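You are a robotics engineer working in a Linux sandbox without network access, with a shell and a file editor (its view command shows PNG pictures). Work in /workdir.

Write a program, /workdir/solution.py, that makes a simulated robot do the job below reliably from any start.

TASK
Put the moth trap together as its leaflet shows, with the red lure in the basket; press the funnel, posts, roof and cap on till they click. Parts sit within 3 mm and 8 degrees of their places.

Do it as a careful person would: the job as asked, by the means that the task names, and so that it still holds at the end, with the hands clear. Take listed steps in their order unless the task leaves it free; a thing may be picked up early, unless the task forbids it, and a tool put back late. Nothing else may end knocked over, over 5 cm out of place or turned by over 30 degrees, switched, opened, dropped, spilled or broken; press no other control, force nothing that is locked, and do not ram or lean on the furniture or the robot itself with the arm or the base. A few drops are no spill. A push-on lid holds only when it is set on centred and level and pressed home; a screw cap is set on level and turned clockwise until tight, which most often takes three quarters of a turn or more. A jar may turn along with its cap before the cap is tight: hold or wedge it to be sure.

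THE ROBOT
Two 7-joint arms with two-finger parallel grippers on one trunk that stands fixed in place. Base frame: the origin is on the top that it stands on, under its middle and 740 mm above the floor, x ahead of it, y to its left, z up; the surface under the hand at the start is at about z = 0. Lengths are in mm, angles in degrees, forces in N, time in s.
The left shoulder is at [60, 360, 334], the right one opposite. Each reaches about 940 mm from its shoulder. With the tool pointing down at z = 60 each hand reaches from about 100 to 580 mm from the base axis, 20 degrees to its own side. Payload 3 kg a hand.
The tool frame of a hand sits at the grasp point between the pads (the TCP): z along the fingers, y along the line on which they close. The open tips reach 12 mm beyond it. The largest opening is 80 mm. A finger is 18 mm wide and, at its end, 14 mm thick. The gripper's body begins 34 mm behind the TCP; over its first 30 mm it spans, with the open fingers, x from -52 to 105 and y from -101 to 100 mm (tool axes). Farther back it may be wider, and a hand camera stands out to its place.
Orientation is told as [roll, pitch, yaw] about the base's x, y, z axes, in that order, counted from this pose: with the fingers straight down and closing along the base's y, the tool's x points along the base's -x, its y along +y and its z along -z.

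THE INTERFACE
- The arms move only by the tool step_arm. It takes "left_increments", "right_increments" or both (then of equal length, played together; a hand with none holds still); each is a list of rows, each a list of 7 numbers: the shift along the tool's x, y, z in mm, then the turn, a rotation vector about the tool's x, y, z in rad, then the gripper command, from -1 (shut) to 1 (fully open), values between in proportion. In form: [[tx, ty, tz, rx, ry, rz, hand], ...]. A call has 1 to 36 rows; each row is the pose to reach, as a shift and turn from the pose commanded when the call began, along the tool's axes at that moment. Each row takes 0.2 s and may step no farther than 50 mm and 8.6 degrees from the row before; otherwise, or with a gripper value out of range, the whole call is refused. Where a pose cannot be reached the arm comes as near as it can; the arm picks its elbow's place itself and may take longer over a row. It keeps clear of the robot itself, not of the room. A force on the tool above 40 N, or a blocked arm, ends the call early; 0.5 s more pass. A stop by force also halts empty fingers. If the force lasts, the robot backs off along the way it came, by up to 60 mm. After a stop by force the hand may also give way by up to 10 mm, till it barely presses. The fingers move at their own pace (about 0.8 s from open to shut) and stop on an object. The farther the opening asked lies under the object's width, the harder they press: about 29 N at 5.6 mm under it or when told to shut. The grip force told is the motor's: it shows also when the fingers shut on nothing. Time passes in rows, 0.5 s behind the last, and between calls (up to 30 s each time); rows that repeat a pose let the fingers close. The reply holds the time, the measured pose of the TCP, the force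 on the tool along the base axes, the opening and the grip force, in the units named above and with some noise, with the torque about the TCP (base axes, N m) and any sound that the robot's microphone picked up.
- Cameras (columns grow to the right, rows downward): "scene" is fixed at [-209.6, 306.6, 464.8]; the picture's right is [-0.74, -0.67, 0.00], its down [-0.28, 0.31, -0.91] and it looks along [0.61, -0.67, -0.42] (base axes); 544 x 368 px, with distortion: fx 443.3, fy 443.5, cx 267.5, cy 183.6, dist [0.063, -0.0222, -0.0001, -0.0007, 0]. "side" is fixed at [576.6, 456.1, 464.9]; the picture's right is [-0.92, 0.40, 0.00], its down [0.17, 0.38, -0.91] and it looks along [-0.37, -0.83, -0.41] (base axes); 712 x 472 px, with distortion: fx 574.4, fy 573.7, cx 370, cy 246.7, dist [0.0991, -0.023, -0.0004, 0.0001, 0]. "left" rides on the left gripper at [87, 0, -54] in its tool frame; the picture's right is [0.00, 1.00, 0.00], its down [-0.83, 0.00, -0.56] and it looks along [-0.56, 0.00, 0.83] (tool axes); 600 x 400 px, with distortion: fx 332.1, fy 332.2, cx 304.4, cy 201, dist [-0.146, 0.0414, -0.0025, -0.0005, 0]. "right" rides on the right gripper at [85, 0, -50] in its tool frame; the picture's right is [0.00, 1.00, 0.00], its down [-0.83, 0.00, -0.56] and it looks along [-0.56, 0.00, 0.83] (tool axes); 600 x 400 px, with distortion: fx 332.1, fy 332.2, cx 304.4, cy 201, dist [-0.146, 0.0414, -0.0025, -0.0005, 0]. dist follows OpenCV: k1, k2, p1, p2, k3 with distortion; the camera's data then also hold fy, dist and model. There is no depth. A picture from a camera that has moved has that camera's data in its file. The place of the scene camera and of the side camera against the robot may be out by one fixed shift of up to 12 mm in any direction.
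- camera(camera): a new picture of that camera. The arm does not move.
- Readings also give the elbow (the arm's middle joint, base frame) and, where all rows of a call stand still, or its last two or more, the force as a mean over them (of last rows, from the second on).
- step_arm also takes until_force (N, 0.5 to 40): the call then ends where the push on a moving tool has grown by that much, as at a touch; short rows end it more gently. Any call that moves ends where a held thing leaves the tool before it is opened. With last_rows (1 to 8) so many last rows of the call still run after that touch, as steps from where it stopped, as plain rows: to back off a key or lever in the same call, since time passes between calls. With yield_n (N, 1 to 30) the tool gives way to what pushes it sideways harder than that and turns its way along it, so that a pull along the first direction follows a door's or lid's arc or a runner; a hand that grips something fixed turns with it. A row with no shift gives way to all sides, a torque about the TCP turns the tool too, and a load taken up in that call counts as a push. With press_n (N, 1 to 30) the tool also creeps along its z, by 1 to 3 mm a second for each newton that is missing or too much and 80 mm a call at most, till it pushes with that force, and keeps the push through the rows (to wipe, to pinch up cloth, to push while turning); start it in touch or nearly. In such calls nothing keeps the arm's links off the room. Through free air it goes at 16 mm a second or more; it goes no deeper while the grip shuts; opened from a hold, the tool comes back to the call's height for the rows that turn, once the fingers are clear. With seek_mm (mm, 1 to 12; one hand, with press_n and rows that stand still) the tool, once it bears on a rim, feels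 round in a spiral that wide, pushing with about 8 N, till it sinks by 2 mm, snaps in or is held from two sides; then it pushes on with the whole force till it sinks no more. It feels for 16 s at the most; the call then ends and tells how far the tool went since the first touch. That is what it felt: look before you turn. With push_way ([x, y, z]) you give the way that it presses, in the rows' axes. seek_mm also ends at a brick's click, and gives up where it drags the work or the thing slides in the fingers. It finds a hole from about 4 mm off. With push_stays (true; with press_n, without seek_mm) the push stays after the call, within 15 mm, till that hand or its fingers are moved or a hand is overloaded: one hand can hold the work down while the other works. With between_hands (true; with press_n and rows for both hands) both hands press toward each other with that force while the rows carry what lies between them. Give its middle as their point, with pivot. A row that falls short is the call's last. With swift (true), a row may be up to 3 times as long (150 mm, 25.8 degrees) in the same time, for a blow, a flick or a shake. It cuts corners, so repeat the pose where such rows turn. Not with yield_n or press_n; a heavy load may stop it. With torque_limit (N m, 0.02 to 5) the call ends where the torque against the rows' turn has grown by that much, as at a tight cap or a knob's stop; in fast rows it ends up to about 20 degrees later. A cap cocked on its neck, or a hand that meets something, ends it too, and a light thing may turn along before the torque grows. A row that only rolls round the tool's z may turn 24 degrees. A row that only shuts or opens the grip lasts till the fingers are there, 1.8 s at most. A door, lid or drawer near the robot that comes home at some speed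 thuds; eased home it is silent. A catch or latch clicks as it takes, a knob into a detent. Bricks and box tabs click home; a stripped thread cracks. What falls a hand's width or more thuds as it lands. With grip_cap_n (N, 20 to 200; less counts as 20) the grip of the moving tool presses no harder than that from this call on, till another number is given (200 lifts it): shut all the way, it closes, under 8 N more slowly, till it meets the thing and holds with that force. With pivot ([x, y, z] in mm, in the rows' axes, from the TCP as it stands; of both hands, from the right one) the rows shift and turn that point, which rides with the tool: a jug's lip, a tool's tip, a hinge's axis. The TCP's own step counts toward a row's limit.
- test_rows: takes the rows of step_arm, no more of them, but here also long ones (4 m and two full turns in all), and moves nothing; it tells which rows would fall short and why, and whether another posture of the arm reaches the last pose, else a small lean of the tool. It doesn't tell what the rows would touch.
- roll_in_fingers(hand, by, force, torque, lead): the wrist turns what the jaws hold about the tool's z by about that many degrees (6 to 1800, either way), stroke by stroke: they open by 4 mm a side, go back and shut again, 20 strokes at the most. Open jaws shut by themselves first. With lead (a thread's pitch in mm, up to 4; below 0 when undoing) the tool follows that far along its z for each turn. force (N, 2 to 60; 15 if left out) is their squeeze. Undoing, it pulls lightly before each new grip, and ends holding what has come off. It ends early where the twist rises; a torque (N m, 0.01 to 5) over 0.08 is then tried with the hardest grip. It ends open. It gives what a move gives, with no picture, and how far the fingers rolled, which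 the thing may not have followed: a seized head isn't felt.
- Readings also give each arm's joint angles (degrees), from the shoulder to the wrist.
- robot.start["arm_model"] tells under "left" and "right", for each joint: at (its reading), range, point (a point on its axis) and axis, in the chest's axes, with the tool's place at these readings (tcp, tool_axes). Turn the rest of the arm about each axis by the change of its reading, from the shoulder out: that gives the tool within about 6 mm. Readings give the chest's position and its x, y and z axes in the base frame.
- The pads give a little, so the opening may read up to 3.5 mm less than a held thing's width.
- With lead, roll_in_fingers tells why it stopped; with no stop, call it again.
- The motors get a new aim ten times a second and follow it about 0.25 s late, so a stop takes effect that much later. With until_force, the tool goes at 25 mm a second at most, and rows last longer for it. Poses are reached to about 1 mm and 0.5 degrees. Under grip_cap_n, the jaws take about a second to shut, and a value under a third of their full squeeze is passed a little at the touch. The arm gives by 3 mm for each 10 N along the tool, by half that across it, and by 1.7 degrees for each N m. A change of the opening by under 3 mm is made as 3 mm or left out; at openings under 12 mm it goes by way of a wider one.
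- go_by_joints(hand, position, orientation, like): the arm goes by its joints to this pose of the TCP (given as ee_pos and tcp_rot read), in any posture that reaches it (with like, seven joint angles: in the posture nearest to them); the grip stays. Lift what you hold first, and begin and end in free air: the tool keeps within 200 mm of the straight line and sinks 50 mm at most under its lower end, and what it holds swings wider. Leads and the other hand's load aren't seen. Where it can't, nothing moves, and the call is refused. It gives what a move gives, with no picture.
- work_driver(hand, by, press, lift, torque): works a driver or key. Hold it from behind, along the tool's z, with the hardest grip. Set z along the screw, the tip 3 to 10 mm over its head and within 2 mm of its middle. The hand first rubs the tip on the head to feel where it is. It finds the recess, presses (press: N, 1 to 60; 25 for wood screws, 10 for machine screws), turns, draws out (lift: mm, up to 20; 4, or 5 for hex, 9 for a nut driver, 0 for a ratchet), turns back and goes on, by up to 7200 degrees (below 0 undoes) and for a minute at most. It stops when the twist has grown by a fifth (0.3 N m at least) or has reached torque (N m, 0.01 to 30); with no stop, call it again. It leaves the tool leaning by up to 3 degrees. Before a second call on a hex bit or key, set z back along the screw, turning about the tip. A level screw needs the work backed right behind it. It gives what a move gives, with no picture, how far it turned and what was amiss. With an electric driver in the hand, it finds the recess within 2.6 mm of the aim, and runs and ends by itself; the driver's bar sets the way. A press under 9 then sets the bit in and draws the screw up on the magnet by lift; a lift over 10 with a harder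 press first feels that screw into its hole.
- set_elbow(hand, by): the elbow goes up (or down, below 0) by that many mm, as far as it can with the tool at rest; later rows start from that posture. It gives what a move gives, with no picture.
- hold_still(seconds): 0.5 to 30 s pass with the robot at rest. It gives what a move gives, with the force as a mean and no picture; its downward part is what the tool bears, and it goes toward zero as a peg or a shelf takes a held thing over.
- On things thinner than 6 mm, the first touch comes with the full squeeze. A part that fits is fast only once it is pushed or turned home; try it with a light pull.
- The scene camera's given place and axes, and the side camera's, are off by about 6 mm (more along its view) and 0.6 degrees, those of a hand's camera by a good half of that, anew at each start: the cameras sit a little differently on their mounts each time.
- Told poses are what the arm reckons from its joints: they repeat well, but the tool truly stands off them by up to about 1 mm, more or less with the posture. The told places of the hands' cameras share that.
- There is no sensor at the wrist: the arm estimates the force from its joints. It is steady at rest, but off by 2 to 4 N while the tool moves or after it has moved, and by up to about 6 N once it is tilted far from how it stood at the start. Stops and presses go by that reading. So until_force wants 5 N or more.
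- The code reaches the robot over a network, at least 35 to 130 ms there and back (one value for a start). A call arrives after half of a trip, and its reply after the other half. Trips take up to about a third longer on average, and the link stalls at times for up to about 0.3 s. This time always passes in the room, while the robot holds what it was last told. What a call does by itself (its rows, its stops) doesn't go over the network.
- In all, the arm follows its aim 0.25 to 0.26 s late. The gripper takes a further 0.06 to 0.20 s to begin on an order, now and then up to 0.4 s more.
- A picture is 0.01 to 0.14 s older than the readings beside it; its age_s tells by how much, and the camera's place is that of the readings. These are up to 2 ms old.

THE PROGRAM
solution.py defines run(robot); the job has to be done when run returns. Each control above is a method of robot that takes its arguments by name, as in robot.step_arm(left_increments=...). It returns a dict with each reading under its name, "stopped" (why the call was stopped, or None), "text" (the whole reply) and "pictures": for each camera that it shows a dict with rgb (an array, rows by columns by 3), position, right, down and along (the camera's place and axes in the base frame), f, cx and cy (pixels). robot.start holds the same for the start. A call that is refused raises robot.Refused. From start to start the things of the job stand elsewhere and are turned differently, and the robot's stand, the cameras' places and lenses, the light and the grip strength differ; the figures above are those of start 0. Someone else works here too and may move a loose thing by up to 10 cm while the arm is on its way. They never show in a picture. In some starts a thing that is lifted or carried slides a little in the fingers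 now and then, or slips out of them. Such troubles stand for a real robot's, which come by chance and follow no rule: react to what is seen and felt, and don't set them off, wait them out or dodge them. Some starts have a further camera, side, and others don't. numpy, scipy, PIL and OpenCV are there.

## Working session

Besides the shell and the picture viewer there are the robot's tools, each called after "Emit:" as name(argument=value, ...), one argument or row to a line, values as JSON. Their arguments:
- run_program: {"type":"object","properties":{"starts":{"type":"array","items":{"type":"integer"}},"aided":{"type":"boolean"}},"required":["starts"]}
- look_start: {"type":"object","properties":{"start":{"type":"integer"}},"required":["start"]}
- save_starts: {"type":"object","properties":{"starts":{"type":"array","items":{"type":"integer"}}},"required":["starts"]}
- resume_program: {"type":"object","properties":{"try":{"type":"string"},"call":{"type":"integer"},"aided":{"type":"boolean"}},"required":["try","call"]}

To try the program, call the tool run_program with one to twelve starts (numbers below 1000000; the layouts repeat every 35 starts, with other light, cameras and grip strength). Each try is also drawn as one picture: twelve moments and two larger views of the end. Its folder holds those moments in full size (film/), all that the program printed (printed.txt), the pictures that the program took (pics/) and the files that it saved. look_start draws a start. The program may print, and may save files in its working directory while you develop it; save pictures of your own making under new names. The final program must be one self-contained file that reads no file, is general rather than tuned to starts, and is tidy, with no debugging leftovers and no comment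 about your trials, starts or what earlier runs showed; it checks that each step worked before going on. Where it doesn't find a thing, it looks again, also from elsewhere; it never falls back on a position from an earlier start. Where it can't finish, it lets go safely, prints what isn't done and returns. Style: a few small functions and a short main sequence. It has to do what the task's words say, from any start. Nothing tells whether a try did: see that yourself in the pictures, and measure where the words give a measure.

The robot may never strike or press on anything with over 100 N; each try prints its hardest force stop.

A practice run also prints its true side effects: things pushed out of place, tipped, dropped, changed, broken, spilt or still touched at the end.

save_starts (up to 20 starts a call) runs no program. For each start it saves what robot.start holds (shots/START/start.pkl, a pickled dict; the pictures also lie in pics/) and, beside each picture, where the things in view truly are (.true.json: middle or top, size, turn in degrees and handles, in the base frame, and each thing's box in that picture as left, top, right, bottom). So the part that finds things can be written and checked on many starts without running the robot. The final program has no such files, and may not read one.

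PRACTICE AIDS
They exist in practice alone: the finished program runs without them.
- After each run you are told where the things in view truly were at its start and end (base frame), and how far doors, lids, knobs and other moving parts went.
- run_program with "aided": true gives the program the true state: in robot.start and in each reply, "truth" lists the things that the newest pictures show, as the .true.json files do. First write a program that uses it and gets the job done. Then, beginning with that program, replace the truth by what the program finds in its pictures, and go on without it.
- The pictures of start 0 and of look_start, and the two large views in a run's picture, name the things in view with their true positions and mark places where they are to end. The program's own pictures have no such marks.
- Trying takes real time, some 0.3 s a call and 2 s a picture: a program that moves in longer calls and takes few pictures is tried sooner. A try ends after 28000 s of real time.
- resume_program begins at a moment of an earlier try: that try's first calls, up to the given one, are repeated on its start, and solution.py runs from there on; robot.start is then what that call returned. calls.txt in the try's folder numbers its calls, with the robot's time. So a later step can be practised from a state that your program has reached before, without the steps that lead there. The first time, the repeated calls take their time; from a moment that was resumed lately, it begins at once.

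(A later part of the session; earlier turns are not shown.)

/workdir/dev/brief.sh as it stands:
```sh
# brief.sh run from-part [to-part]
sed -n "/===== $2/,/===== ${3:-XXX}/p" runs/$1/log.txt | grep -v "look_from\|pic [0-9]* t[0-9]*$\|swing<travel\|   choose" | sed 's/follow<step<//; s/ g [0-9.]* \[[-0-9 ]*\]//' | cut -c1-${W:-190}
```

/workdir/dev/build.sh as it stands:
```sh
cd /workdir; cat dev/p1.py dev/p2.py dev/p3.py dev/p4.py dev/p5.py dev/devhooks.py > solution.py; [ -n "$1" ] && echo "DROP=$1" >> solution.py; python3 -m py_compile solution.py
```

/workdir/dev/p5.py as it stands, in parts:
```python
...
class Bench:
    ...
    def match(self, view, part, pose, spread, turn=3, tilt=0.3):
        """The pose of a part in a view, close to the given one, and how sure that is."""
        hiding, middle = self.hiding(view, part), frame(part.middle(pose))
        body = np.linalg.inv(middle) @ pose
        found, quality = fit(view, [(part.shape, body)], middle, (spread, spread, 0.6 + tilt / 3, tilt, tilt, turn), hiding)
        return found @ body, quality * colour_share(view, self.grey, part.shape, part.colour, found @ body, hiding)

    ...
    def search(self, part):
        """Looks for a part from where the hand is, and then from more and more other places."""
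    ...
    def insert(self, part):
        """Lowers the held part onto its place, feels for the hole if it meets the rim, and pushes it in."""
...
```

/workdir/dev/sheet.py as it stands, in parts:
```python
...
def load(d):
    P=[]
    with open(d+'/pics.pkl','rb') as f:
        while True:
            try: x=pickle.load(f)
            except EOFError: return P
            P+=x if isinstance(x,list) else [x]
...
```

```bash
cd /workdir; for s in 140 143 145 146 147; do echo "## $s"; sed -n '/^DROP/,/=====/p' runs/017_start$s/log.txt | grep "spot\|plan\|examine\|close \|gripped\|set down\|foot\|sought\|seated\|TOUCH\|DROP" | sed 's/follow<step<//; s/ g [0-9.]* \[[-0-9 ]*\]//' | cut -c1-150 | head -24; done
```

```text
## 140
DROP red lure [ -2.1 -29.4 126.8]
   spot red lure 1 [(0.77, 374, -273, 15, 0), (0.24, 370, -275, 6, 90)]
   plan 8.0 [ 0.4  0.4 30.6 -4.7 11.4 44.8] [ 10.   2.   6. 162. -13.  27. -17.] False
   examine [(0, 0.77), (0, 0.77), (90, 0.37)] lean 1 0.78
   close red lure 0.77 [0.4 0.7 0.  0.  0.  1.9]
   close red lure 0.76 [-0.2  0.1  0.   0.   0.   0.1]
   gripped 0.71 [ 0.4  0.4  0.8 -0.5 -1.2  0.5] 0.7 [ 0.4  0.4  0.7 -0.5 -1.1  1.5]
   foot 161.93328420273662 tight 137
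   seated 0.73 [ 0.  0.  0. -0.  0.  0.]
## 143
DROP basket [  5.9  21.5 105.3]
   spot basket 1 [(0.34, 303, -425, 15, 82), (0.33, 297, -434, 21, 180), (0.24, 299, -428, 21, 0), (0.19, 260, -310, 21, 180), (0.16, 518, -406, 21, 1
   spot basket 7 [(0.48, 302, -424, 15, 82), (0.43, 302, -431, 21, 180), (0.32, 309, -413, 21, 0), (0.17, 459, -228, 164, 82), (0.17, 507, -190, 171, 
   plan 135.0 [  -3.     0.    45.9 -120.4    0.   133.8] [-28.  13.  15. 152. 161. -17. 115.] ('stop', array([ 459. , -120. ,  149.8]), 0)
   examine [(82, 0.43), (0, 0.25), (82, 0.43), (180, 0.25)] lean 84 0.53
   close basket 0.43 [ 0.2  0.6  1.6  0.4  0.  -0.1]
   close basket 0.43 [-0.1 -0.3 -0.8 -0.6 -0.   0.1]
   gripped 0.37 [ 0.5 -0.4 -0.9 -0.8  2.5  1.6] 0.37 [-0.4 -0.3  6.4 -1.  -0.1 -0.7]
   278.3 set_down [ 458.7 -113.4  197.3] [-9.9 86.4 79.6] F [-0.2  0.1  0.2] o 21.6 TOUCH
   set down 0.53 [ 0.1 -0.2 -0.4  0.   0.   0.3]
   plan 13.0 [  0.    0.   47.7   0.    0.  150. ] [ 59.  -8. -28. 141.  -5.  47. -26.] False
   examine [(0, 0.46), (0, 0.46), (82, 0.29), (180, 0.26)] lean 1 0.47
   close basket 0.46 [-1.5  0.7  0.   0.   0.   3.4]
   close basket 0.48 [ 0.2 -0.1  0.   0.   0.  -0.2]
   gripped 0.5 [ 0.4  0.2  0.5 -0.2 -0.4  0.9] 0.5 [ 0.4  0.2  0.4 -0.2 -0.5  0.5]
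   303.8 insert [ 436.7 -160.4  207. ] [-0.2 -0.5 -0.3] F [ 0.1 -1.3 -1.7] o 21.6 TOUCH
   foot 159.15283331067218 tight 161
   seated 0.57 [ 0.1 -0.4  0.3  0.6  0.  -0. ]
## 145
DROP basket [-17.   30.1  82.6]
   spot basket 1 [(0.22, 253, -62, 171, 0), (0.18, 203, -91, 171, 180), (0.14, 344, 134, 15, 82), (0.14, 211, -18, 164, 82), (0.12, 202, -94, 164, 82)
   spot basket 7 [(0.5, 433, -367, 15, 82), (0.38, 439, -365, 21, 180), (0.36, 427, -369, 21, 180), (0.3, 439, -356, 21, 0), (0.28, 425, -372, 21, 0)]
   plan 70.0 [ -2.6  -0.   49.5   0.  -60.   -0. ] [  3.  16.  -2. 141.  -6.  45.  -8.] False
   examine [(82, 0.52), (0, 0.27), (82, 0.52), (180, 0.28)] lean 82 0.53
   close basket 0.52 [-0.2 -1.2 -1.4  0.3  0.  -0. ]
   close basket 0.48 [-0.  -0.3 -0.1  0.  -0.  -0. ]
   gripped 0.47 [ 1.   0.4 -0.3  0.6  1.2 -0.7] 0.47 [ 1.   0.4 -0.3  0.7  1.1  0.2]
   spot basket 1 [(0.5, 446, -386, 15, 82), (0.31, 441, -387, 21, 180), (0.3, 436, -389, 21, 180), (0.28, 429, -387, 15, 82), (0.27, 437, -387, 21, 0)
   plan 85.0 [ -3.    0.   45.9  -0.  -84.   -0. ] [  1.  11.  -4. 155.   4.  12.  -8.] ('stop', array([282.3, -89.1, 149.8]), 0)
   examine [(82, 0.52), (0, 0.22), (82, 0.52), (180, 0.23)] lean 82 0.53
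   close basket 0.52 [ 0.   0.   0.   0.1 -0.  -0. ]
   close basket 0.48 [ 0.1 -0.2  0.5 -0.3  0.   0. ]
   gripped 0.45 [ 2.3 -0.2 -0.3  0.  -0.4  0.4] 0.45 [ 2.3 -0.2 -0.3  0.  -0.4  0.4]
   277.3 set_down [285.9 -92.4 197.1] [  0.8 -83.5 137.2] F [-2.2  0.7  3. ] o 21.6 TOUCH
   set down 0.46 [ 0.1 -0.5  1.5 -0.2  0.1 -0.8]
   plan 10.0 [ 0.   0.  47.7  0.   0.  75. ] [  52.  -28.   -2.  160.   -1.   48. -161.] False
   examine [(0, 0.57), (0, 0.57), (82, 0.29), (180, 0.36)] lean 0 0.58
   close basket 0.57 [-1.6  1.   0.   0.   0.   3.6]
   close basket 0.57 [ 0.3 -0.   0.   0.   0.  -0.1]
   gripped 0.55 [-0.3  0.1  0.3  0.1  0.6 -0.3] 0.55 [-0.3  0.1  0.4  0.1  0.7 -0.2]
   309.5 insert [256.7 -50.7 206.1] [ -0.4  -0.1 -26.7] F [-0.7  2.6 -3.6] o 22.1 TOUCH
   foot 158.70389802863468 tight 161
   seated 0.59 [-0.1 -0.5  1.5  0.6 -0.4  0.2]
## 146
DROP second post [17.4 17.4 61.1]
   spot second post 1 [(0.44, 306, -209, 7, 90), (0.32, 297, -222, 39, 0), (0.29, 304, -211, 39, 0), (-0.02, 402, -177, 95, 90)]
   plan 184.0 [ -8.8   0.   46.1  -0.  -72.   -0. ] [ 33.   4.   6. 164. 130.   7.  31.] ('stop', array([225. , -25. ,   6.9]), 90)
   plan 139.0 [  8.8  -0.   46.1 105.8  -0.  145.6] [ 31.   4.   3. 162. -16.  31. -11.] ('stop', array([225. , -25. ,   6.9]), 90)
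   examine [(90, 0.43), (0, 0.01), (90, 0.43)] lean 92 0.46
   close second post 0.43 [ 0.  -0.2 -0.2  0.3  0.  -0. ]
   close second post 0.42 [ 0.  -0.2  0.2 -0.5 -0.   0. ]
   gripped 0.45 [ 1.6 -0.1 -0.9 -0.6 -2.5 -0.5] 0.45 [ 1.7 -0.1 -0.9 -0.6 -2.5 -0.2]
   set down 0.44 [-0.6  0.   0.9  0.2 -0.1 -0.1]
   plan 26.0 [  9.5   0.   47.6  73.2  -0.  164.4] [ 68.  28.   4. 123. -15.  71.  -8.] False
   plan 48.0 [ -9.5   0.   47.6   0.  -48.    0. ] [ 61.  11.   2. 154. 142.  29.  13.] False
   examine [(90, 0.49), (0, 0.25), (90, 0.49)] lean 89 0.51
   close second post 0.49 [ 0.  -0.1 -0.   0.2  0.   0. ]
   close second post 0.43 [0.  0.2 0.1 0.3 0.  0. ]
   gripped 0.44 [-1.6 -0.5 -0.4 -0.3  0.5  0.4] 0.44 [-1.5 -0.5 -0.4 -0.3  0.4  0.6]
   203.5 insert [ 400.3 -165.   137.9] [  0.1 -47.4 146.8] F [0.1 1.4 2.2] o 12.9 TOUCH
   foot 89.8916137011521 tight 90.5
   seated 0.48 [ 0.   0.   0.1  0.6 -0.  -0. ]
## 147
DROP red lure [-4.2 41.4 59.7]
   spot red lure 1 [(0.68, 270, -389, 15, 0), (0.14, 262, -393, 6, 90)]
   plan 20.0 [ 1.7  0.5 32.  -4.7 35.8 14.5] [-21.  -1.  22. 166. -17.  50.  -8.] False
   examine [(0, 0.59), (0, 0.59), (90, 0.27)] lean 0 0.59
   close red lure 0.59 [-0.5  0.5  0.   0.   0.  -1.3]
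   close red lure 0.64 [-0.3 -0.1  0.   0.   0.  -0. ]
   gripped 0.62 [ 0.1 -0.1  0.7 -0.6 -0.4  0.4] 0.6 [ 0.  -0.1  0.7 -0.4 -0.3  0.6]
   foot 161.6295571803702 tight 137
   seated 0.97 [-0. -0.  0. -0.  0.  0.]
```

```bash
cd /workdir; sh dev/build.sh; tail -3 solution.py; python3 dev/t12.py x "range(0,35,2)" > v/l1.txt 2>&1 & cd /workdir; python3 dev/t12.py x "range(1,35,2)" > v/l2.txt 2>&1; wait; sort -n v/l1.txt v/l2.txt
```

```text
            raise Lost('dropped for practice')
        return stop
    bench.take=dropping
 0 [ 241 -199] -> [ 360 -440] buc 13|fun   6 p0  |fir  16 p24 |sec  20 p36 |roo   9 p12 |bas   9 p12 |red   9 p12 |cap  47 p24  15s
 1 [ 329 -187] -> [ 369 -170] buc 8|fun  23 p36 |fir  22 p48 |sec  25 p36 |roo   4 p0  |bas  18 p36 |red  13 p24 |cap  18 p36  14s
 2 [ 307 -203] -> [ 387 -197] buc 7|fun   7 p0  |fir  22 p24 |sec  25 p36 |roo   4 p0  |bas  41 p60 |red  17 p36 |cap  28 p48  13s
 3 [ 409 -207] -> [ 423 -188] buc 2|fun  13 p24 |fir  17 p12 |sec  18 p36 |roo   4 p0  |bas   8 p12 |red  24 p48 |cap  17 p24  14s
 4 [ 317 -159] -> [ 288 -116] buc 7|fun   5 p0  |fir  14 p12 |sec  20 p36 |roo   8 p0  |bas   9 p12 |red   8 p12 |cap  25 p36  15s
 5 [252 -55] -> [252 -55] fun  29 p48 |fir  16 p24 |sec  19 p36 |roo   5 p0  |bas   9 p12 |red  18 p36 |cap   5 p0   10s
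 6 [ 374 -164] -> [ 414 -143] buc 4|fun   4 p0  |fir  15 p12 |sec  15 p24 |roo   4 p0  |bas  12 p12 |red   9 p12 |cap  18 p36  15s
 7 [ 182 -161] -> [ 243 -116] buc 15|fun  11 p12 |fir  18 p36 |sec  22 p48 |roo  16 p24 |bas   9 p12 |red  18 p36 |cap  12 p12  14s
 8 [ 341 -143] -> [ 306 -107] buc 4|fun   7 p0  |fir  14 p12 |sec  19 p36 |roo   5 p0  |bas   9 p12 |red   4 p0  |cap   9 p12  15s
 9 [ 241 -343] -> [ 315 -170] buc 26|fun  19 p36 |fir  15 p12 |sec  19 p36 |roo  10 p12 |bas  31 p48 |red   9 p12 |cap  10 p12  13s
10 [ 388 -151] -> [ 405 -134] buc 3|fun   8 p12 |fir  11 p12 |sec  15 p24 |roo   4 p0  |bas  23 p48 |red   8 p12 |cap  11 p12  15s
11 [ 169 -180] -> [216  82] buc 21|fun  14 p24 |fir  12 p12 |sec  16 p24 |roo   4 p0  |bas   9 p12 |red  13 p24 |cap   5 p0   13s
12 [ 204 -224] -> [ 288 -125] buc 21|fun   9 p12 |fir  15 p12 |sec  20 p36 |roo   8 p12 |bas   8 p12 |red   9 p12 |cap   9 p12  15s
13 [ 337 -145] -> [ 306 -116] buc 5|fun   7 p0  |fir  15 p24 |sec  22 p36 |roo   5 p0  |bas   4 p0  |red  10 p12 |cap   6 p0   15s
14 [ 294 -440] -> [ 387 -422] buc 13|fun   6 p0  |fir  16 p24 |sec  20 p36 |roo   9 p0  |bas  21 p48 |red   9 p12 |cap   7 p0   15s
15 [ 309 -150] -> [ 378 -125] buc 8|fun   6 p0  |fir  15 p12 |sec  16 p24 |roo   5 p0  |bas  24 p48 |red   8 p12 |cap  61 p24  14s
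16 [ 426 -153] -> [ 426 -153] fun   9 p12 |fir  14 p12 |sec  14 p24 |roo   3 p0  |bas  16 p24 |red  16 p36 |cap   8 p12  12s
17 [ 211 -136] -> [216 -80] buc 11|fun   8 p0  |fir  16 p24 |sec  21 p48 |roo   9 p12 |bas  17 p36 |red   8 p12 |cap   9 p12  14s
18 [ 318 -191] -> [288 -98] buc 8|fun  11 p0  |fir  16 p24 |sec  19 p36 |roo  10 p12 |bas  13 p24 |red  39 p36 |cap   6 p0   14s
19 [ 412 -377] -> [216   1] buc 5|fun  23 p24 |fir  12 p12 |sec  16 p24 |roo   9 p12 |bas  26 p48 |red   4 p0  |cap   4 p0   14s
20 [ 339 -357] -> [ 396 -359] buc 10|fun   5 p0  |fir  16 p24 |sec  19 p36 |roo   8 p0  |bas  12 p24 |red  13 p24 |cap   9 p12  15s
21 [ 372 -400] -> [ 288 -116] buc 9|fun  11 p0  |fir  14 p12 |sec  20 p36 |roo   8 p0  |bas   8 p12 |red   9 p12 |cap  24 p36  15s
22 [ 426 -231] -> [ 414 -350] buc 4|fun   9 p12 |fir  16 p24 |sec  18 p24 |roo   5 p0  |bas  17 p36 |red  17 p36 |cap  31 p48  15s
23 [ 258 -380] -> [261  46] buc 22|fun  24 p0  |fir  12 p12 |sec  15 p24 |roo   4 p0  |bas   8 p12 |red   8 p12 |cap  13 p24  15s
24 [ 214 -136] -> [ 270 -107] buc 11|fun   6 p0  |fir  13 p12 |sec  19 p36 |roo   9 p12 |bas   8 p12 |red   9 p12 |cap  14 p24  16s
25 [ 323 -263] -> [ 432 -233] buc 7|fun   9 p12 |fir  16 p24 |sec  19 p36 |roo   4 p0  |bas  12 p12 |red  22 p48 |cap  44 p48  15s
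26 [ 266 -340] -> [ 369 -395] buc 20|fun   7 p0  |fir  14 p12 |sec  18 p24 |roo   9 p12 |bas  13 p24 |red  12 p24 |cap  18 p12  16s
27 [ 339 -390] -> [ 396 -368] buc 10|fun   6 p0  |fir  16 p24 |sec  19 p36 |roo   8 p0  |bas  17 p36 |red  26 p48 |cap  23 p36  15s
28 [ 430 -243] -> [ 414 -143] buc 4|fun   8 p12 |fir  14 p24 |sec  18 p36 |roo   4 p0  |bas   8 p12 |red  22 p48 |cap   9 p12  15s
29 [ 336 -383] -> [ 396 -377] buc 9|fun   6 p0  |fir  16 p12 |sec  19 p36 |roo   7 p0  |bas  16 p36 |red  32 p48 |cap   8 p0   15s
30 [ 329 -145] -> [198 -71] buc 8|fun   6 p0  |fir  13 p12 |sec  16 p24 |roo  10 p12 |bas  22 p48 |red   8 p12 |cap  11 p12  16s
31 [ 231 -206] -> [ 342 -494] buc 17|fun  10 p12 |fir  19 p36 |sec  30 p48 |roo   9 p12 |bas  22 p48 |red  20 p36 |cap  10 p12  15s
32 [ 396 -216] -> [198   1] buc 4|fun  39 p48 |fir  19 p36 |sec  22 p48 |roo   5 p0  |bas  29 p48 |red  31 p36 |cap  16 p24  15s
33 [ 351 -148] -> [ 396 -107] buc 3|fun  13 p12 |fir  11 p12 |sec  15 p24 |roo   4 p0  |bas  20 p48 |red   8 p12 |cap   8 p12  15s
34 [ 342 -211] -> [ 387 -188] buc 6|fun  10 p12 |fir  20 p24 |sec  25 p36 |roo   4 p0  |bas  14 p24 |red  34 p48 |cap  10 p0   14s
```

Emit:
run_program(
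  starts=[148,149,150,151,152,153,154,155,156,157,158,159],
  aided=true,
)

```text
start 148: the program ran to its end; ended at 342 s after 218 calls; force stops 0; side effects: none; picture: runs/018_start148/film.png
truly, at the start (base frame, mm): trap bucket middle [341.0, -143.0, 43.0], turned -88.0 degrees; lure basket middle [389.0, -369.0, 22.0], turned -163.0 degrees; red lure middle [448.0, -203.0, 16.0], turned -96.0 degrees; trap funnel middle [187.0, -21.0, 22.0], turned -68.0 degrees; roof post middle [288.0, -250.0, 39.0], turned -90.0 degrees; roof post middle [340.0, -250.0, 39.0], turned -90.0 degrees; trap roof middle [398.0, 18.0, 9.0], turned -67.0 degrees; basket cap middle [373.0, -307.0, 13.0], turned 21.0 degrees; leaflet middle [616.0, -147.0, 133.0], turned -90.0 degrees; cracked barrel middle [329.0, 185.0, 58.0], turned -90.0 degrees; dosing cup middle [354.0, 370.0, 185.0], turned -90.0 degrees; leaflet middle [613.0, 370.0, 133.0], turned -90.0 degrees
truly, at the end (base frame, mm): trap bucket middle [308.0, -117.0, 43.0], turned -86.0 degrees; lure basket middle [308.0, -117.0, 155.0], turned -123.0 degrees; red lure middle [308.0, -117.0, 154.0], turned -81.0 degrees; trap funnel middle [308.0, -117.0, 81.0], turned 175.0 degrees; roof post middle [262.0, -113.0, 124.0], turned 155.0 degrees; roof post middle [354.0, -120.0, 124.0], turned -86.0 degrees; trap roof middle [308.0, -117.0, 155.0], turned 175.0 degrees; basket cap middle [308.0, -117.0, 180.0], turned 15.0 degrees; dosing cup middle [354.0, 370.0, 185.0], turned -90.0 degrees; lock ring middle [354.0, 370.0, 159.0], turned -90.0 degrees; leaflet middle [616.0, -147.0, 133.0], turned -90.0 degrees; hand sprayer middle [354.0, 369.0, 79.0], turned -90.0 degrees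; leaflet middle [613.0, 370.0, 133.0], turned -90.0 degrees
Again, as the part slipped out of the fingers
The trap is together.

start 149: the program ran to its end; ended at 352 s after 214 calls; force stops 1, the hardest at 40 N; side effects: none; picture: runs/018_start149/film.png
truly, at the start (base frame, mm): trap bucket middle [241.0, -343.0, 43.0], turned -169.0 degrees; lure basket middle [107.0, -486.0, 22.0], turned -100.0 degrees; red lure middle [394.0, -440.0, 16.0], turned 103.0 degrees; trap funnel middle [175.0, -179.0, 22.0], turned -145.0 degrees; roof post middle [288.0, -450.0, 39.0], turned -90.0 degrees; roof post middle [340.0, -450.0, 39.0], turned -90.0 degrees; trap roof middle [405.0, -280.0, 9.0], turned -90.0 degrees; basket cap middle [386.0, -548.0, 13.0], turned -117.0 degrees; dosing cup middle [354.0, 170.0, 185.0], turned -90.0 degrees; leaflet middle [613.0, 170.0, 133.0], turned -90.0 degrees; cracked barrel middle [329.0, -15.0, 58.0], turned -90.0 degrees; leaflet middle [620.0, -348.0, 133.0], turned -91.0 degrees; lock ring middle [354.0, 170.0, 159.0], turned -90.0 degrees; hand sprayer middle [354.0, 169.0, 79.0], turned -90.0 degrees
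truly, at the end (base frame, mm): trap bucket middle [311.0, -160.0, 43.0], turned -165.0 degrees; lure basket middle [312.0, -159.0, 155.0], turned -69.0 degrees; red lure middle [311.0, -159.0, 154.0], turned 156.0 degrees; trap funnel middle [311.0, -160.0, 81.0], turned -171.0 degrees; roof post middle [266.0, -167.0, 124.0], turned -26.0 degrees; roof post middle [357.0, -152.0, 124.0], turned -83.0 degrees; trap roof middle [311.0, -160.0, 155.0], turned 9.0 degrees; basket cap middle [312.0, -159.0, 180.0], turned -59.0 degrees; dosing cup middle [354.0, 170.0, 185.0], turned -90.0 degrees; leaflet middle [620.0, -348.0, 133.0], turned -91.0 degrees; lock ring middle [354.0, 170.0, 159.0], turned -90.0 degrees; cracked barrel middle [329.0, -15.0, 58.0], turned -90.0 degrees
The trap is together.

start 150: the program ran to its end; ended at 342 s after 225 calls; force stops 0; side effects: none; picture: runs/018_start150/film.png
truly, at the start (base frame, mm): trap bucket middle [388.0, -151.0, 43.0], turned 116.0 degrees; lure basket middle [142.0, -230.0, 22.0], turned 52.0 degrees; red lure middle [258.0, -72.0, 16.0], turned 113.0 degrees; trap funnel middle [133.0, -70.0, 22.0], turned 5.0 degrees; roof post middle [288.0, -250.0, 39.0], turned -90.0 degrees; roof post middle [340.0, -250.0, 39.0], turned -90.0 degrees; trap roof middle [336.0, 34.0, 9.0], turned -84.0 degrees; basket cap middle [346.0, -322.0, 13.0], turned -138.0 degrees; leaflet middle [615.0, -150.0, 133.0], turned -90.0 degrees; leaflet middle [613.0, 370.0, 133.0], turned -90.0 degrees; cracked barrel middle [329.0, 185.0, 58.0], turned -90.0 degrees; dosing cup middle [354.0, 370.0, 185.0], turned -90.0 degrees; lock ring middle [354.0, 370.0, 159.0], turned -90.0 degrees
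truly, at the end (base frame, mm): trap bucket middle [417.0, -103.0, 43.0], turned 117.0 degrees; lure basket middle [418.0, -102.0, 155.0], turned 114.0 degrees; red lure middle [418.0, -103.0, 154.0], turned 117.0 degrees; trap funnel middle [417.0, -103.0, 81.0], turned 3.0 degrees; roof post middle [371.0, -105.0, 124.0], turned -82.0 degrees; roof post middle [463.0, -100.0, 124.0], turned -85.0 degrees; trap roof middle [417.0, -103.0, 155.0], turned -177.0 degrees; basket cap middle [418.0, -102.0, 180.0], turned -138.0 degrees; dosing cup middle [354.0, 370.0, 185.0], turned -90.0 degrees; lock ring middle [354.0, 370.0, 159.0], turned -90.0 degrees; hand sprayer middle [354.0, 369.0, 79.0], turned -90.0 degrees; leaflet middle [615.0, -150.0, 133.0], turned -90.0 degrees; leaflet middle [613.0, 370.0, 133.0], turned -90.0 degrees
Again, as the part slipped out of the fingers
The trap is together.

start 151: the program ran to its end; ended at 375 s after 248 calls; force stops 1, the hardest at 40 N; side effects: none; picture: runs/018_start151/film.png
truly, at the start (base frame, mm): trap bucket middle [169.0, -180.0, 43.0], turned 86.0 degrees; lure basket middle [361.0, -399.0, 22.0], turned 114.0 degrees; red lure middle [341.0, -342.0, 16.0], turned -146.0 degrees; trap funnel middle [182.0, -47.0, 22.0], turned -90.0 degrees; roof post middle [288.0, -250.0, 39.0], turned -90.0 degrees; roof post middle [340.0, -250.0, 39.0], turned -90.0 degrees; trap roof middle [353.0, -41.0, 9.0], turned -93.0 degrees; basket cap middle [395.0, -209.0, 13.0], turned -29.0 degrees; leaflet middle [615.0, -150.0, 133.0], turned -90.0 degrees
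truly, at the end (base frame, mm): trap bucket middle [212.0, 86.0, 43.0], turned -15.0 degrees; lure basket middle [212.0, 87.0, 155.0], turned 118.0 degrees; red lure middle [211.0, 87.0, 154.0], turned -170.0 degrees; trap funnel middle [212.0, 86.0, 81.0], turned -133.0 degrees; roof post middle [243.0, 120.0, 124.0], turned -131.0 degrees; roof post middle [180.0, 52.0, 124.0], turned -30.0 degrees; trap roof middle [212.0, 86.0, 155.0], turned -133.0 degrees; basket cap middle [212.0, 87.0, 180.0], turned 17.0 degrees; hand sprayer middle [354.0, 369.0, 79.0], turned -90.0 degrees; leaflet middle [615.0, -150.0, 133.0], turned -90.0 degrees; cracked barrel middle [329.0, 185.0, 58.0], turned -90.0 degrees; leaflet middle [613.0, 370.0, 133.0], turned -90.0 degrees
Again, as the part slipped out of the fingers
Again, as the fingers did not close well on the roof
The trap is together.

start 152: the program ran to its end; ended at 353 s after 242 calls; force stops 0; side effects: none; picture: runs/018_start152/film.png
truly, at the start (base frame, mm): trap bucket middle [204.0, -224.0, 43.0], turned 168.0 degrees; lure basket middle [439.0, -212.0, 22.0], turned 54.0 degrees; red lure middle [462.0, -319.0, 16.0], turned 152.0 degrees; trap funnel middle [251.0, 13.0, 22.0], turned -172.0 degrees; roof post middle [288.0, -250.0, 39.0], turned -90.0 degrees; roof post middle [340.0, -250.0, 39.0], turned -90.0 degrees; trap roof middle [417.0, -48.0, 9.0], turned -101.0 degrees; basket cap middle [416.0, -346.0, 13.0], turned -138.0 degrees; leaflet middle [620.0, -157.0, 133.0], turned -90.0 degrees; cracked barrel middle [329.0, 185.0, 58.0], turned -90.0 degrees; dosing cup middle [354.0, 370.0, 185.0], turned -90.0 degrees
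truly, at the end (base frame, mm): trap bucket middle [456.0, 86.0, 43.0], turned -85.0 degrees; lure basket middle [457.0, 87.0, 155.0], turned 88.0 degrees; red lure middle [456.0, 86.0, 154.0], turned -170.0 degrees; trap funnel middle [456.0, 86.0, 81.0], turned -175.0 degrees; roof post middle [410.0, 82.0, 124.0], turned -148.0 degrees; roof post middle [502.0, 90.0, 124.0], turned -172.0 degrees; trap roof middle [456.0, 86.0, 155.0], turned -175.0 degrees; basket cap middle [457.0, 87.0, 180.0], turned -89.0 degrees; dosing cup middle [354.0, 370.0, 185.0], turned -90.0 degrees; hand sprayer middle [354.0, 369.0, 79.0], turned -90.0 degrees; leaflet middle [620.0, -157.0, 133.0], turned -90.0 degrees; cracked barrel middle [329.0, 185.0, 58.0], turned -90.0 degrees; leaflet middle [613.0, 370.0, 133.0], turned -90.0 degrees
The trap is together.

start 153: the program ran to its end; ended at 300 s after 209 calls; force stops 0; side effects: none; picture: runs/018_start153/film.png
truly, at the start (base frame, mm): trap bucket middle [337.0, -145.0, 43.0], turned -86.0 degrees; lure basket middle [462.0, -187.0, 22.0], turned 179.0 degrees; red lure middle [396.0, -223.0, 16.0], turned 83.0 degrees; trap funnel middle [184.0, -33.0, 22.0], turned -97.0 degrees; roof post middle [288.0, -250.0, 39.0], turned -90.0 degrees; roof post middle [340.0, -250.0, 39.0], turned -90.0 degrees; trap roof middle [398.0, 9.0, 9.0], turned -80.0 degrees; basket cap middle [433.0, -330.0, 13.0], turned -64.0 degrees; leaflet middle [615.0, -150.0, 133.0], turned -90.0 degrees; leaflet middle [613.0, 370.0, 133.0], turned -90.0 degrees; cracked barrel middle [329.0, 185.0, 58.0], turned -90.0 degrees; dosing cup middle [354.0, 370.0, 185.0], turned -90.0 degrees; lock ring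 middle [354.0, 370.0, 159.0], turned -90.0 degrees
truly, at the end (base frame, mm): trap bucket middle [310.0, -111.0, 43.0], turned -80.0 degrees; lure basket middle [311.0, -111.0, 155.0], turned -154.0 degrees; trap funnel middle [310.0, -111.0, 81.0], turned -150.0 degrees; roof post middle [350.0, -88.0, 124.0], turned -67.0 degrees; roof post middle [270.0, -134.0, 124.0], turned -14.0 degrees; trap roof middle [310.0, -111.0, 155.0], turned -150.0 degrees; basket cap middle [311.0, -111.0, 180.0], turned -22.0 degrees; dosing cup middle [354.0, 370.0, 185.0], turned -90.0 degrees; lock ring middle [354.0, 370.0, 159.0], turned -90.0 degrees; leaflet middle [615.0, -150.0, 133.0], turned -90.0 degrees; hand sprayer middle [354.0, 369.0, 79.0], turned -90.0 degrees; leaflet middle [613.0, 370.0, 133.0], turned -90.0 degrees
The trap is together.

start 154: the program ran to its end; ended at 302 s after 208 calls; force stops 0; side effects: none; picture: runs/018_start154/film.png
truly, at the start (base frame, mm): trap bucket middle [294.0, -440.0, 43.0], turned -44.0 degrees; lure basket middle [195.0, -224.0, 22.0], turned 14.0 degrees; red lure middle [443.0, -271.0, 16.0], turned -26.0 degrees; trap funnel middle [227.0, -9.0, 22.0], turned 102.0 degrees; roof post middle [288.0, -300.0, 39.0], turned -90.0 degrees; roof post middle [340.0, -300.0, 39.0], turned -90.0 degrees; trap roof middle [434.0, -50.0, 9.0], turned -90.0 degrees; basket cap middle [413.0, -159.0, 13.0], turned -50.0 degrees; leaflet middle [615.0, -200.0, 133.0], turned -90.0 degrees; cracked barrel middle [329.0, 135.0, 58.0], turned -90.0 degrees; leaflet middle [613.0, 320.0, 133.0], turned -90.0 degrees; dosing cup middle [354.0, 320.0, 185.0], turned -90.0 degrees; lock ring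 middle [354.0, 320.0, 159.0], turned -90.0 degrees
truly, at the end (base frame, mm): trap bucket middle [392.0, -420.0, 43.0], turned -25.0 degrees; lure basket middle [393.0, -420.0, 155.0], turned 89.0 degrees; red lure middle [391.0, -420.0, 154.0], turned 0.0 degrees; trap funnel middle [392.0, -420.0, 81.0], turned 32.0 degrees; roof post middle [353.0, -445.0, 124.0], turned -139.0 degrees; roof post middle [431.0, -396.0, 124.0], turned -60.0 degrees; trap roof middle [392.0, -420.0, 155.0], turned -148.0 degrees; basket cap middle [393.0, -420.0, 180.0], turned -93.0 degrees; dosing cup middle [354.0, 320.0, 185.0], turned -90.0 degrees; lock ring middle [354.0, 320.0, 159.0], turned -90.0 degrees; hand sprayer middle [354.0, 319.0, 79.0], turned -90.0 degrees; leaflet middle [615.0, -200.0, 133.0], turned -90.0 degrees
The trap is together.

start 155: the program ran to its end; ended at 309 s after 208 calls; force stops 0; side effects: none; picture: runs/018_start155/film.png
truly, at the start (base frame, mm): trap bucket middle [309.0, -150.0, 43.0], turned 175.0 degrees; lure basket middle [210.0, -174.0, 22.0], turned -115.0 degrees; red lure middle [417.0, -292.0, 16.0], turned 118.0 degrees; trap funnel middle [228.0, 68.0, 22.0], turned 91.0 degrees; roof post middle [288.0, -250.0, 39.0], turned -90.0 degrees; roof post middle [340.0, -250.0, 39.0], turned -90.0 degrees; trap roof middle [414.0, 8.0, 9.0], turned -85.0 degrees; basket cap middle [467.0, -212.0, 13.0], turned -106.0 degrees; leaflet middle [615.0, -150.0, 133.0], turned -90.0 degrees; leaflet middle [613.0, 370.0, 133.0], turned -90.0 degrees
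truly, at the end (base frame, mm): trap bucket middle [383.0, -121.0, 43.0], turned 176.0 degrees; lure basket middle [384.0, -121.0, 155.0], turned -86.0 degrees; red lure middle [385.0, -121.0, 154.0], turned 153.0 degrees; trap funnel middle [383.0, -121.0, 81.0], turned 32.0 degrees; roof post middle [344.0, -145.0, 124.0], turned -63.0 degrees; roof post middle [422.0, -96.0, 124.0], turned -63.0 degrees; trap roof middle [383.0, -121.0, 155.0], turned -147.0 degrees; basket cap middle [384.0, -121.0, 180.0], turned -72.0 degrees; dosing cup middle [354.0, 370.0, 185.0], turned -90.0 degrees; lock ring middle [354.0, 370.0, 159.0], turned -90.0 degrees; leaflet middle [615.0, -150.0, 133.0], turned -90.0 degrees; hand sprayer middle [354.0, 369.0, 79.0], turned -90.0 degrees; leaflet middle [613.0, 370.0, 133.0], turned -90.0 degrees
The trap is together.

start 156: the program ran to its end; ended at 322 s after 236 calls; force stops 0; side effects: none; picture: runs/018_start156/film.png
truly, at the start (base frame, mm): trap bucket middle [426.0, -153.0, 43.0], turned 172.0 degrees; lure basket middle [229.0, -184.0, 22.0], turned 31.0 degrees; red lure middle [262.0, -333.0, 16.0], turned 172.0 degrees; trap funnel middle [230.0, -63.0, 22.0], turned -155.0 degrees; roof post middle [288.0, -250.0, 39.0], turned -90.0 degrees; roof post middle [340.0, -250.0, 39.0], turned -90.0 degrees; trap roof middle [419.0, 3.0, 9.0], turned -88.0 degrees; basket cap middle [371.0, -352.0, 13.0], turned -55.0 degrees; leaflet middle [615.0, -150.0, 133.0], turned -90.0 degrees
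truly, at the end (base frame, mm): trap bucket middle [429.0, -152.0, 43.0], turned 173.0 degrees; lure basket middle [429.0, -152.0, 155.0], turned 50.0 degrees; red lure middle [430.0, -153.0, 154.0], turned -107.0 degrees; trap funnel middle [429.0, -152.0, 81.0], turned -160.0 degrees; roof post middle [386.0, -168.0, 124.0], turned -73.0 degrees; roof post middle [472.0, -137.0, 124.0], turned -68.0 degrees; trap roof middle [429.0, -152.0, 155.0], turned -160.0 degrees; basket cap middle [429.0, -152.0, 180.0], turned -28.0 degrees; hand sprayer middle [354.0, 369.0, 79.0], turned -90.0 degrees; leaflet middle [615.0, -150.0, 133.0], turned -90.0 degrees; leaflet middle [613.0, 370.0, 133.0], turned -90.0 degrees
Again, as the part slipped out of the fingers
Again, as the part slipped out of the fingers
The trap is together.

start 157: the program ran to its end; ended at 297 s after 206 calls; force stops 0; side effects: none; picture: runs/018_start157/film.png
truly, at the start (base frame, mm): trap bucket middle [211.0, -136.0, 43.0], turned -66.0 degrees; lure basket middle [289.0, -320.0, 22.0], turned -94.0 degrees; red lure middle [361.0, -166.0, 16.0], turned -173.0 degrees; trap funnel middle [125.0, 20.0, 22.0], turned -87.0 degrees; roof post middle [238.0, -250.0, 39.0], turned -90.0 degrees; roof post middle [290.0, -250.0, 39.0], turned -90.0 degrees; trap roof middle [366.0, -67.0, 9.0], turned -92.0 degrees; basket cap middle [375.0, -305.0, 13.0], turned -99.0 degrees; leaflet middle [565.0, -149.0, 133.0], turned -90.0 degrees
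truly, at the end (base frame, mm): trap bucket middle [217.0, -75.0, 43.0], turned -77.0 degrees; lure basket middle [218.0, -75.0, 155.0], turned -95.0 degrees; red lure middle [217.0, -76.0, 154.0], turned -120.0 degrees; trap funnel middle [217.0, -75.0, 81.0], turned -119.0 degrees; roof post middle [195.0, -116.0, 124.0], turned -1.0 degrees; roof post middle [239.0, -35.0, 124.0], turned -32.0 degrees; trap roof middle [217.0, -75.0, 155.0], turned -118.0 degrees; basket cap middle [218.0, -75.0, 180.0], turned -52.0 degrees; dosing cup middle [304.0, 370.0, 185.0], turned -90.0 degrees; leaflet middle [565.0, -149.0, 133.0], turned -90.0 degrees; lock ring middle [304.0, 370.0, 159.0], turned -90.0 degrees; hand sprayer middle [304.0, 369.0, 79.0], turned -90.0 degrees; leaflet middle [563.0, 370.0, 133.0], turned -90.0 degrees
The trap is together.

start 158: the program ran to its end; ended at 322 s after 215 calls; force stops 0; side effects: none; picture: runs/018_start158/film.png
truly, at the start (base frame, mm): trap bucket middle [318.0, -191.0, 43.0], turned -93.0 degrees; lure basket middle [344.0, -397.0, 22.0], turned 165.0 degrees; red lure middle [226.0, -259.0, 16.0], turned 156.0 degrees; trap funnel middle [204.0, -11.0, 22.0], turned -44.0 degrees; roof post middle [288.0, -300.0, 39.0], turned -90.0 degrees; roof post middle [340.0, -300.0, 39.0], turned -90.0 degrees; trap roof middle [402.0, -46.0, 9.0], turned -95.0 degrees; basket cap middle [441.0, -198.0, 13.0], turned -36.0 degrees; leaflet middle [615.0, -200.0, 133.0], turned -90.0 degrees; leaflet middle [613.0, 320.0, 133.0], turned -90.0 degrees; cracked barrel middle [329.0, 135.0, 58.0], turned -90.0 degrees
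truly, at the end (base frame, mm): trap bucket middle [291.0, -95.0, 43.0], turned -61.0 degrees; lure basket middle [291.0, -95.0, 155.0], turned -152.0 degrees; red lure middle [290.0, -94.0, 154.0], turned 146.0 degrees; trap funnel middle [291.0, -95.0, 81.0], turned -150.0 degrees; roof post middle [251.0, -118.0, 124.0], turned -38.0 degrees; roof post middle [331.0, -73.0, 124.0], turned -63.0 degrees; trap roof middle [291.0, -95.0, 155.0], turned -150.0 degrees; basket cap middle [291.0, -95.0, 180.0], turned -7.0 degrees; dosing cup middle [354.0, 320.0, 185.0], turned -90.0 degrees; lock ring middle [354.0, 320.0, 159.0], turned -90.0 degrees; leaflet middle [615.0, -200.0, 133.0], turned -90.0 degrees; hand sprayer middle [354.0, 319.0, 79.0], turned -90.0 degrees
Again, as the part slipped out of the fingers
The trap is together.

start 159: the program ran to its end; ended at 338 s after 208 calls; force stops 0; side effects: none; picture: runs/018_start159/film.png
truly, at the start (base frame, mm): trap bucket middle [412.0, -377.0, 43.0], turned -97.0 degrees; lure basket middle [207.0, -369.0, 22.0], turned -160.0 degrees; red lure middle [371.0, -74.0, 16.0], turned -119.0 degrees; trap funnel middle [273.0, -135.0, 22.0], turned 102.0 degrees; roof post middle [288.0, -250.0, 39.0], turned -90.0 degrees; roof post middle [340.0, -250.0, 39.0], turned -90.0 degrees; trap roof middle [370.0, 41.0, 9.0], turned 84.0 degrees; basket cap middle [456.0, -85.0, 13.0], turned 179.0 degrees; leaflet middle [615.0, -150.0, 133.0], turned -90.0 degrees; cracked barrel middle [329.0, 185.0, 58.0], turned -90.0 degrees
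truly, at the end (base frame, mm): trap bucket middle [218.0, 6.0, 43.0], turned -62.0 degrees; lure basket middle [218.0, 7.0, 155.0], turned -180.0 degrees; red lure middle [218.0, 6.0, 154.0], turned -55.0 degrees; trap funnel middle [218.0, 6.0, 81.0], turned 75.0 degrees; roof post middle [206.0, -38.0, 124.0], turned -18.0 degrees; roof post middle [230.0, 51.0, 124.0], turned 76.0 degrees; trap roof middle [218.0, 6.0, 155.0], turned 74.0 degrees; basket cap middle [218.0, 7.0, 180.0], turned -151.0 degrees; dosing cup middle [354.0, 370.0, 185.0], turned -90.0 degrees; lock ring middle [354.0, 370.0, 159.0], turned -90.0 degrees; leaflet middle [615.0, -150.0, 133.0], turned -90.0 degrees; hand sprayer middle [354.0, 369.0, 79.0], turned -90.0 degrees; leaflet middle [613.0, 370.0, 133.0], turned -90.0 degrees
The trap is together.
```

```bash
cd /workdir; for s in 149 151; do grep -B7 -A3 "passed its limit" runs/018_start$s/log.txt | sed 's/follow<step<//' | cut -c1-220; echo; done; W=170 sh dev/brief.sh 018_start151 roof basket | grep -v "open_to\|rise" | head -50; grep "site" runs/018_start152/log.txt; grep -h "red lure d" runs/018_start153/log.txt | tail -3
```

```text
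   choose 15 gap, dex [32.9, 0.2] [ 39. -19.   0. 171.   0.  28.  10.]
    95.2 swing<travel<approach [ 306.7 -161.3  150.5] [ 0.3 -0.2 28.4] F [ 1.5  1.3 -1.6] o 79.9 g 0.1 [ 38 -18   0 171   1  27  10]
     pic 20 t157
   seated 0.62 [-0.2 -0.1  1.5 -0.1  0.1  0.1]
    98.0 press_on_top [ 305.8 -161.9  110. ] [-0.3 -0.2 28.7] F [ 0.7 -0.8  1.2] o 79.9 g 0.1 [ 38  -9   1 171   0  17  10]
   100.0 press_on_top [ 306.3 -161.5  102.5] [ 0.   0.2 28.7] F [ 0.9  1.  -0.3] o 79.9 g 0.1 [ 38  -7   1 171   1  16  10] TOUCH
   102.8 press [ 306.7 -161.4  102.5] [ 0.   0.  28.7] F [1.4 2.1 3.7] o 79.9 g 0.1 [ 38  -6   1 171   1  16  10]
   103.6 press [ 306.7 -161.9  101.6] [ 0.   0.2 28.7] F [0.  1.9 1. ] o 79.9 g 0.0 [ 38  -6   1 171   1  16  10] heard: snap stopped in row 2 (right hand): the force on the tool passed its limit at 40 N (the readings ar
   105.2 rise [ 305.7 -162.2  151.3] [ 0.1  0.2 28.7] F [ 0.3  0.8 -0.1] o 79.9 g 0.0 [ 38 -19   1 171   1  28   9]
===== first post
   106.5 open_to [ 305.7 -162.2  151.1] [ 0.1  0.2 28.7] F [ 0.3  0.8 -0.1] o 36.0 g 0.1 [ 38 -19   1 171   1  28   9]

   206.2 swing<travel<reach_round [354.8 -42.4  66.8] [   0.     0.1 -124.3] F [-1.8  0.6 -0.4] o 61.9 g 0.0 [  42   14    4  149   -4   16 -186]
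     pic 38 t278
   close roof 0.54 [1.8 1.3 0.  0.  0.  1.4]
   210.3 close_in [353.7 -39.6  35.5] [   0.1   -0.1 -123.3] F [-1.2 -0.3 -1.2] o 61.9 g 0.1 [  43   20    3  148   -6   12 -185]
     pic 39 t285
   close roof 0.51 [0.1 0.  0.  0.  0.  0. ]
   212.6 close_in [352.8 -40.3  17.6] [   0.1   -0.1 -123.3] F [-0.9  0.  -1.1] o 61.9 g 0.0 [  44   24    2  147   -7    9 -184]
   213.7 open_to [352.8 -40.1  17.3] [   0.     0.  -123.3] F [-1.4  0.3 -1.1] o 43.5 g 0.0 [  44   24    3  147   -7    9 -184] stopped in row 1 (right hand): the force on the tool passed its limit at 40 N (the readings
     pic 40 t288
   gripped 0.52 [ 0.4  0.5  1.3 -0.  -0.2 -0.1] 0.52 [ 0.5  0.6  1.3 -0.  -0.2 -0.1]
   215.1 open_to [352.8 -40.1  17.4] [   0.     0.  -123.3] F [-1.3  0.6 -1.2] o 61.5 g 0.0 [  44   24    3  147   -7    9 -184]

===== roof
   plan 4.0 [  0.    0.   17.3   0.    0.  150. ] [  47.   14.    0.  149.   -0.   16. -188.] False
   close roof 0.54 [1.8 1.3 0.  0.  0.  1.4]
   210.3 close_in [353.7 -39.6  35.5] [   0.1   -0.1 -123.3] F [-1.2 -0.3 -1.2] o 61.9
   close roof 0.51 [0.1 0.  0.  0.  0.  0. ]
   212.6 close_in [352.8 -40.3  17.6] [   0.1   -0.1 -123.3] F [-0.9  0.  -1.1] o 61.9
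   gripped 0.52 [ 0.4  0.5  1.3 -0.  -0.2 -0.1] 0.52 [ 0.5  0.6  1.3 -0.  -0.2 -0.1]
   spot roof 1 [(0.29, 354, -40, 8, 0), (0.13, 346, -81, 8, 0), (0.12, 355, 9, 8, 0), (0.09, 395, -59, 8, 0)]
   spot roof 7 [(0.32, 354, -40, 8, 0), (0.14, 356, 5, 8, 0), (0.13, 399, -56, 8, 0), (0.12, 400, -27, 8, 0)]
   plan 10.0 [  0.    0.   17.3   0.    0.  -15. ] [ 47.  15.   0. 149.  -0.  16. -24.] False
   examine [(0, 0.5), (0, 0.51)] lean 0 0.51
   close roof 0.5 [-0.2 -0.7  0.   0.   0.  -0.1]
   244.3 close_in [354.3 -40.4  34.8] [ 0.  -0.1 71.4] F [-1.5 -0.5 -0.8] o 61.5
   close roof 0.51 [-0.1 -0.1  0.   0.   0.  -0. ]
   246.6 close_in [354.  -40.8  17.4] [ 0.  -0.1 71.4] F [ 0.  -0.2 -0.8] o 61.5
   gripped 0.53 [ 0.3  0.7  1.4 -0.1  0.1  0.4] 0.53 [ 0.3  0.7  1.4 -0.1  0.1  0.4]
   250.9 take [353.9 -40.3  67. ] [ 0.1  0.3 71.3] F [-1.3 -0.3 -2.9] o 38.2
     pic 51 t328 HELD roof d=[ 0.5 -0.3  1. ] tilt 0/0
   held 0.49 [ 0.   0.  -0.1 -0.1 -0.  -0. ] 0.49 [ 0.   0.  -0.1 -0.1 -0.   0. ] 0.49 [ 0.   0.  -0.1 -0.2 -0.  -0. ] 0.49 [ 0.   0.  -0.1 -0.1 -0.1 -0. ]
   trap 0.67 [-0.3 -0.8  0.8 -0.1  0.1  0.6]
   256.1 insert [210.7  85.1 197.1] [ 0.1  0.2 32.4] F [-0.6 -0.3 -1.3] o 38.2
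   257.1 insert [211.2  84.3 187.7] [ 0.1  0.4 32.9] F [-1.8  0.5 -0.9] o 38.2
     pic 52 t332 HELD roof d=[ 0.5 -0.5  1.3] tilt 0/0
   held 0.48 [ 0. -0.  0. -0.  0.  0.] 0.48 [ 0.  -0.   0.  -0.1  0.   0. ] 0.48 [-0.  -0.  -0.  -0.1  0.   0. ] 0.48 [ 0.  -0.  -0.  -0.1  0.  -0. ]
   trap 0.46 [-0.3  0.2  0.5  0.1  0.1  0.4]
   259.0 insert [211.2  84.1 180.6] [ 0.6  0.2 32.9] F [-2.   0.3  0.5] o 38.2
     pic 53 t335 HELD roof d=[ 0.7 -0.5  1.2] tilt 0/0
   held 0.49 [ 0. -0. -0. -0. -0. -0.] 0.49 [ 0. -0. -0.  0.  0. -0.] 0.49 [ 0. -0. -0.  0. -0. -0.] 0.49 [-0. -0. -0. -0. -0.  0.]
   trap 0.51 [-0.1  0.1  0.5  0.   0.1 -0.1]
   off [-0.4 -0.8  0.3 -0.3 -0.1  0.2]
   262.6 insert [210.6  85.1 165.7] [ 0.2  0.2 33.1] F [-0.6  0.9 -0.2] o 38.2 TOUCH
   foot 149.02488076451985 tight 147.5
   265.4 press [210.7  85.5 165.5] [ 0.2  0.2 33.1] F [-0.5 -2.3 13.5] o 38.2
   pressed 15 148.82488076451986 seat 146.0
   268.2 press [210.9  85.3 164.2] [ 0.2  0.1 33.1] F [-0.9 -4.8 21.1] o 38.2 heard: snap
   pressed 22 147.52588258011124 seat 146.0
   trap 0.37 [ 0.5  0.2  0.1 -0.   0.1  0.3]
   seated 0.47 [-0.5 -0.   1.5  0.  -0.5 -0.2]
===== basket
site [450.  82.] spare here -111 best -4
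site [448.9  83.6] spare here -3 best -3
     pic 51 t334 HELD red lure d=[-1.1 -0.1  0.4] tilt 1/0
     pic 52 t337 HELD red lure d=[-1.7 -0.5  0.4] tilt 0/0
     pic 53 t343 red lure d=[ -1.3  -0.8 -23.4] tilt 0/0
```

```bash
cd /workdir; cat > dev/slips.py <<'E'
import sys,glob,re,os
sys.path.insert(0,'/workdir/dev'); from sheet import load
TN={'bucket':'trap bucket','funnel':'trap funnel','roof':'trap roof','basket':'lure basket','red lure':'red lure','first post':'roof post','second post':'roof post','cap':'basket cap'}
for r in sorted(glob.glob('/workdir/runs/'+sys.argv[1])):
    if not os.path.exists(r+'/log.txt'): continue
    L=open(r+'/log.txt').read().split('\n'); part=None; pic=-1; P=None; prev=''
    for l in L:
        if l.startswith('====='): part=l[6:]
        m=re.match(r'\s+pic (\d+)',l)
        if m: pic=int(m.group(1))
        o=re.search(r' o ([\d.]+) g ([\d.]+)',l)
        if 'left the tool' in l or (o and float(o.group(1))<1 and 'swing' in l and ' o 0.' not in prev):
            P=P or load(r); ts=[]
            for p in P[pic+1:pic+9]:
                ts=[t for t in p.get('truth') or [] if t['name']==TN.get(part)]
                if ts and (len(ts)>1 or 'post' not in part): break
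            print(r[-12:],part,l.split()[1][-22:],re.search(r'\[.*?\]',l).group(0),[(t['centre'],t['tilt']) for t in ts])
        if o: prev=l
E
python3 dev/slips.py "01[2-8]*"
```

```text
012_start106 funnel step<take<mount_part [ 113.5 -133.6   76.4] [([75.0, -163.0, 22.0], 0)]
012_start108 funnel swing<travel<bring [172.4 -31.3 110.6] [([166.0, -86.0, 22.0], 0)]
013_start112 first post follow<step<take [ 290.1 -250.1  106.9] [([238.0, -250.0, 39.0], 0), ([290.0, -250.0, 39.0], 0)]
013_start118 cap swing<travel<approach [ 462.4 -254.9  154.3] [([457.0, -270.0, 13.0], 122)]
016_start134 cap follow<step<take [ 407.9 -227.7   66. ] [([406.0, -228.0, 13.0], 0)]
016_start136 first post follow<step<take [ 238.8 -347.7  105.3] [([238.0, -350.0, 39.0], 1), ([290.0, -350.0, 39.0], 0)]
017_start145 basket follow<step<take [ 458.5 -361.9   54.2] [([446.0, -387.0, 14.0], 84)]
018_start148 second post swing<travel<approach [ 328.1 -221.6  160.4] [([382.0, -196.0, 7.0], 90), ([355.0, -117.0, 124.0], 0)]
018_start150 funnel follow<step<take [179.3 -66.1  94.3] [([148.0, -68.0, 22.0], 0)]
018_start151 bucket follow<step<take [ 133.9 -145.3  128.7] [([146.0, -155.0, 43.0], 0)]
018_start156 roof follow<step<take [419.2   2.8  67.4] [([418.0, 3.0, 9.0], 0)]
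018_start156 roof follow<step<take [417.5   4.   50.9] [([418.0, 4.0, 9.0], 0)]
018_start158 second post follow<step<take [ 289.  -299.8  101.3] [([288.0, -300.0, 39.0], 0), ([330.0, -74.0, 124.0], 0)]
```

```bash
cd /workdir; cat > dev/final.sh <<'E'
cd /workdir; cat dev/p1.py dev/p2.py dev/p3.py dev/p4.py dev/p5.py | grep -v "#dev$" > ${1:-solution.py}; python3 -m py_compile ${1:-solution.py}
E
sh dev/final.sh v/final.py; wc v/final.py; awk 'length>120' v/final.py | wc -l; awk 'length>130' v/final.py | wc -l; python3 -m pyflakes v/final.py; python3 -m black --version; python3 -m pycodestyle --version; awk 'length>120 {print FNR": "length}' v/final.py | tr '\n' ' '
```

```text
 1280  8574 67356 v/final.py
65
23
102: 127 170: 121 176: 125 186: 127 197: 121 200: 121 279: 128 285: 132 340: 124 347: 125 401: 121 433: 123 454: 125 460: 127 509: 124 530: 124 537: 130 561: 127 586: 123 588: 137 592: 129 606: 122 618: 134 620: 136 622: 124 636: 122 692: 132 700: 129 703: 137 733: 139 739: 121 740: 142 776: 126 801: 121 806: 134 811: 128 812: 124 815: 136 831: 141 839: 124 852: 140 866: 144 873: 129 876: 132 878: 133 880: 121 889: 125 901: 140 917: 124 924: 132 939: 128 981: 121 984: 126 992: 142 993: 149 1000: 124 1006: 125 1013: 133 1016: 148 1032: 135 1050: 137 1059: 124 1184: 128 1207: 130 1210: 121 
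python3.13: No module named pyflakes
python3.13: No module named black
python3.13: No module named pycodestyle
```

```bash
cd /workdir; sh dev/build.sh "['bucket','funnel','funnel','roof','roof']"; tail -1 solution.py
```

```text
DROP=['bucket','funnel','funnel','roof','roof']
```

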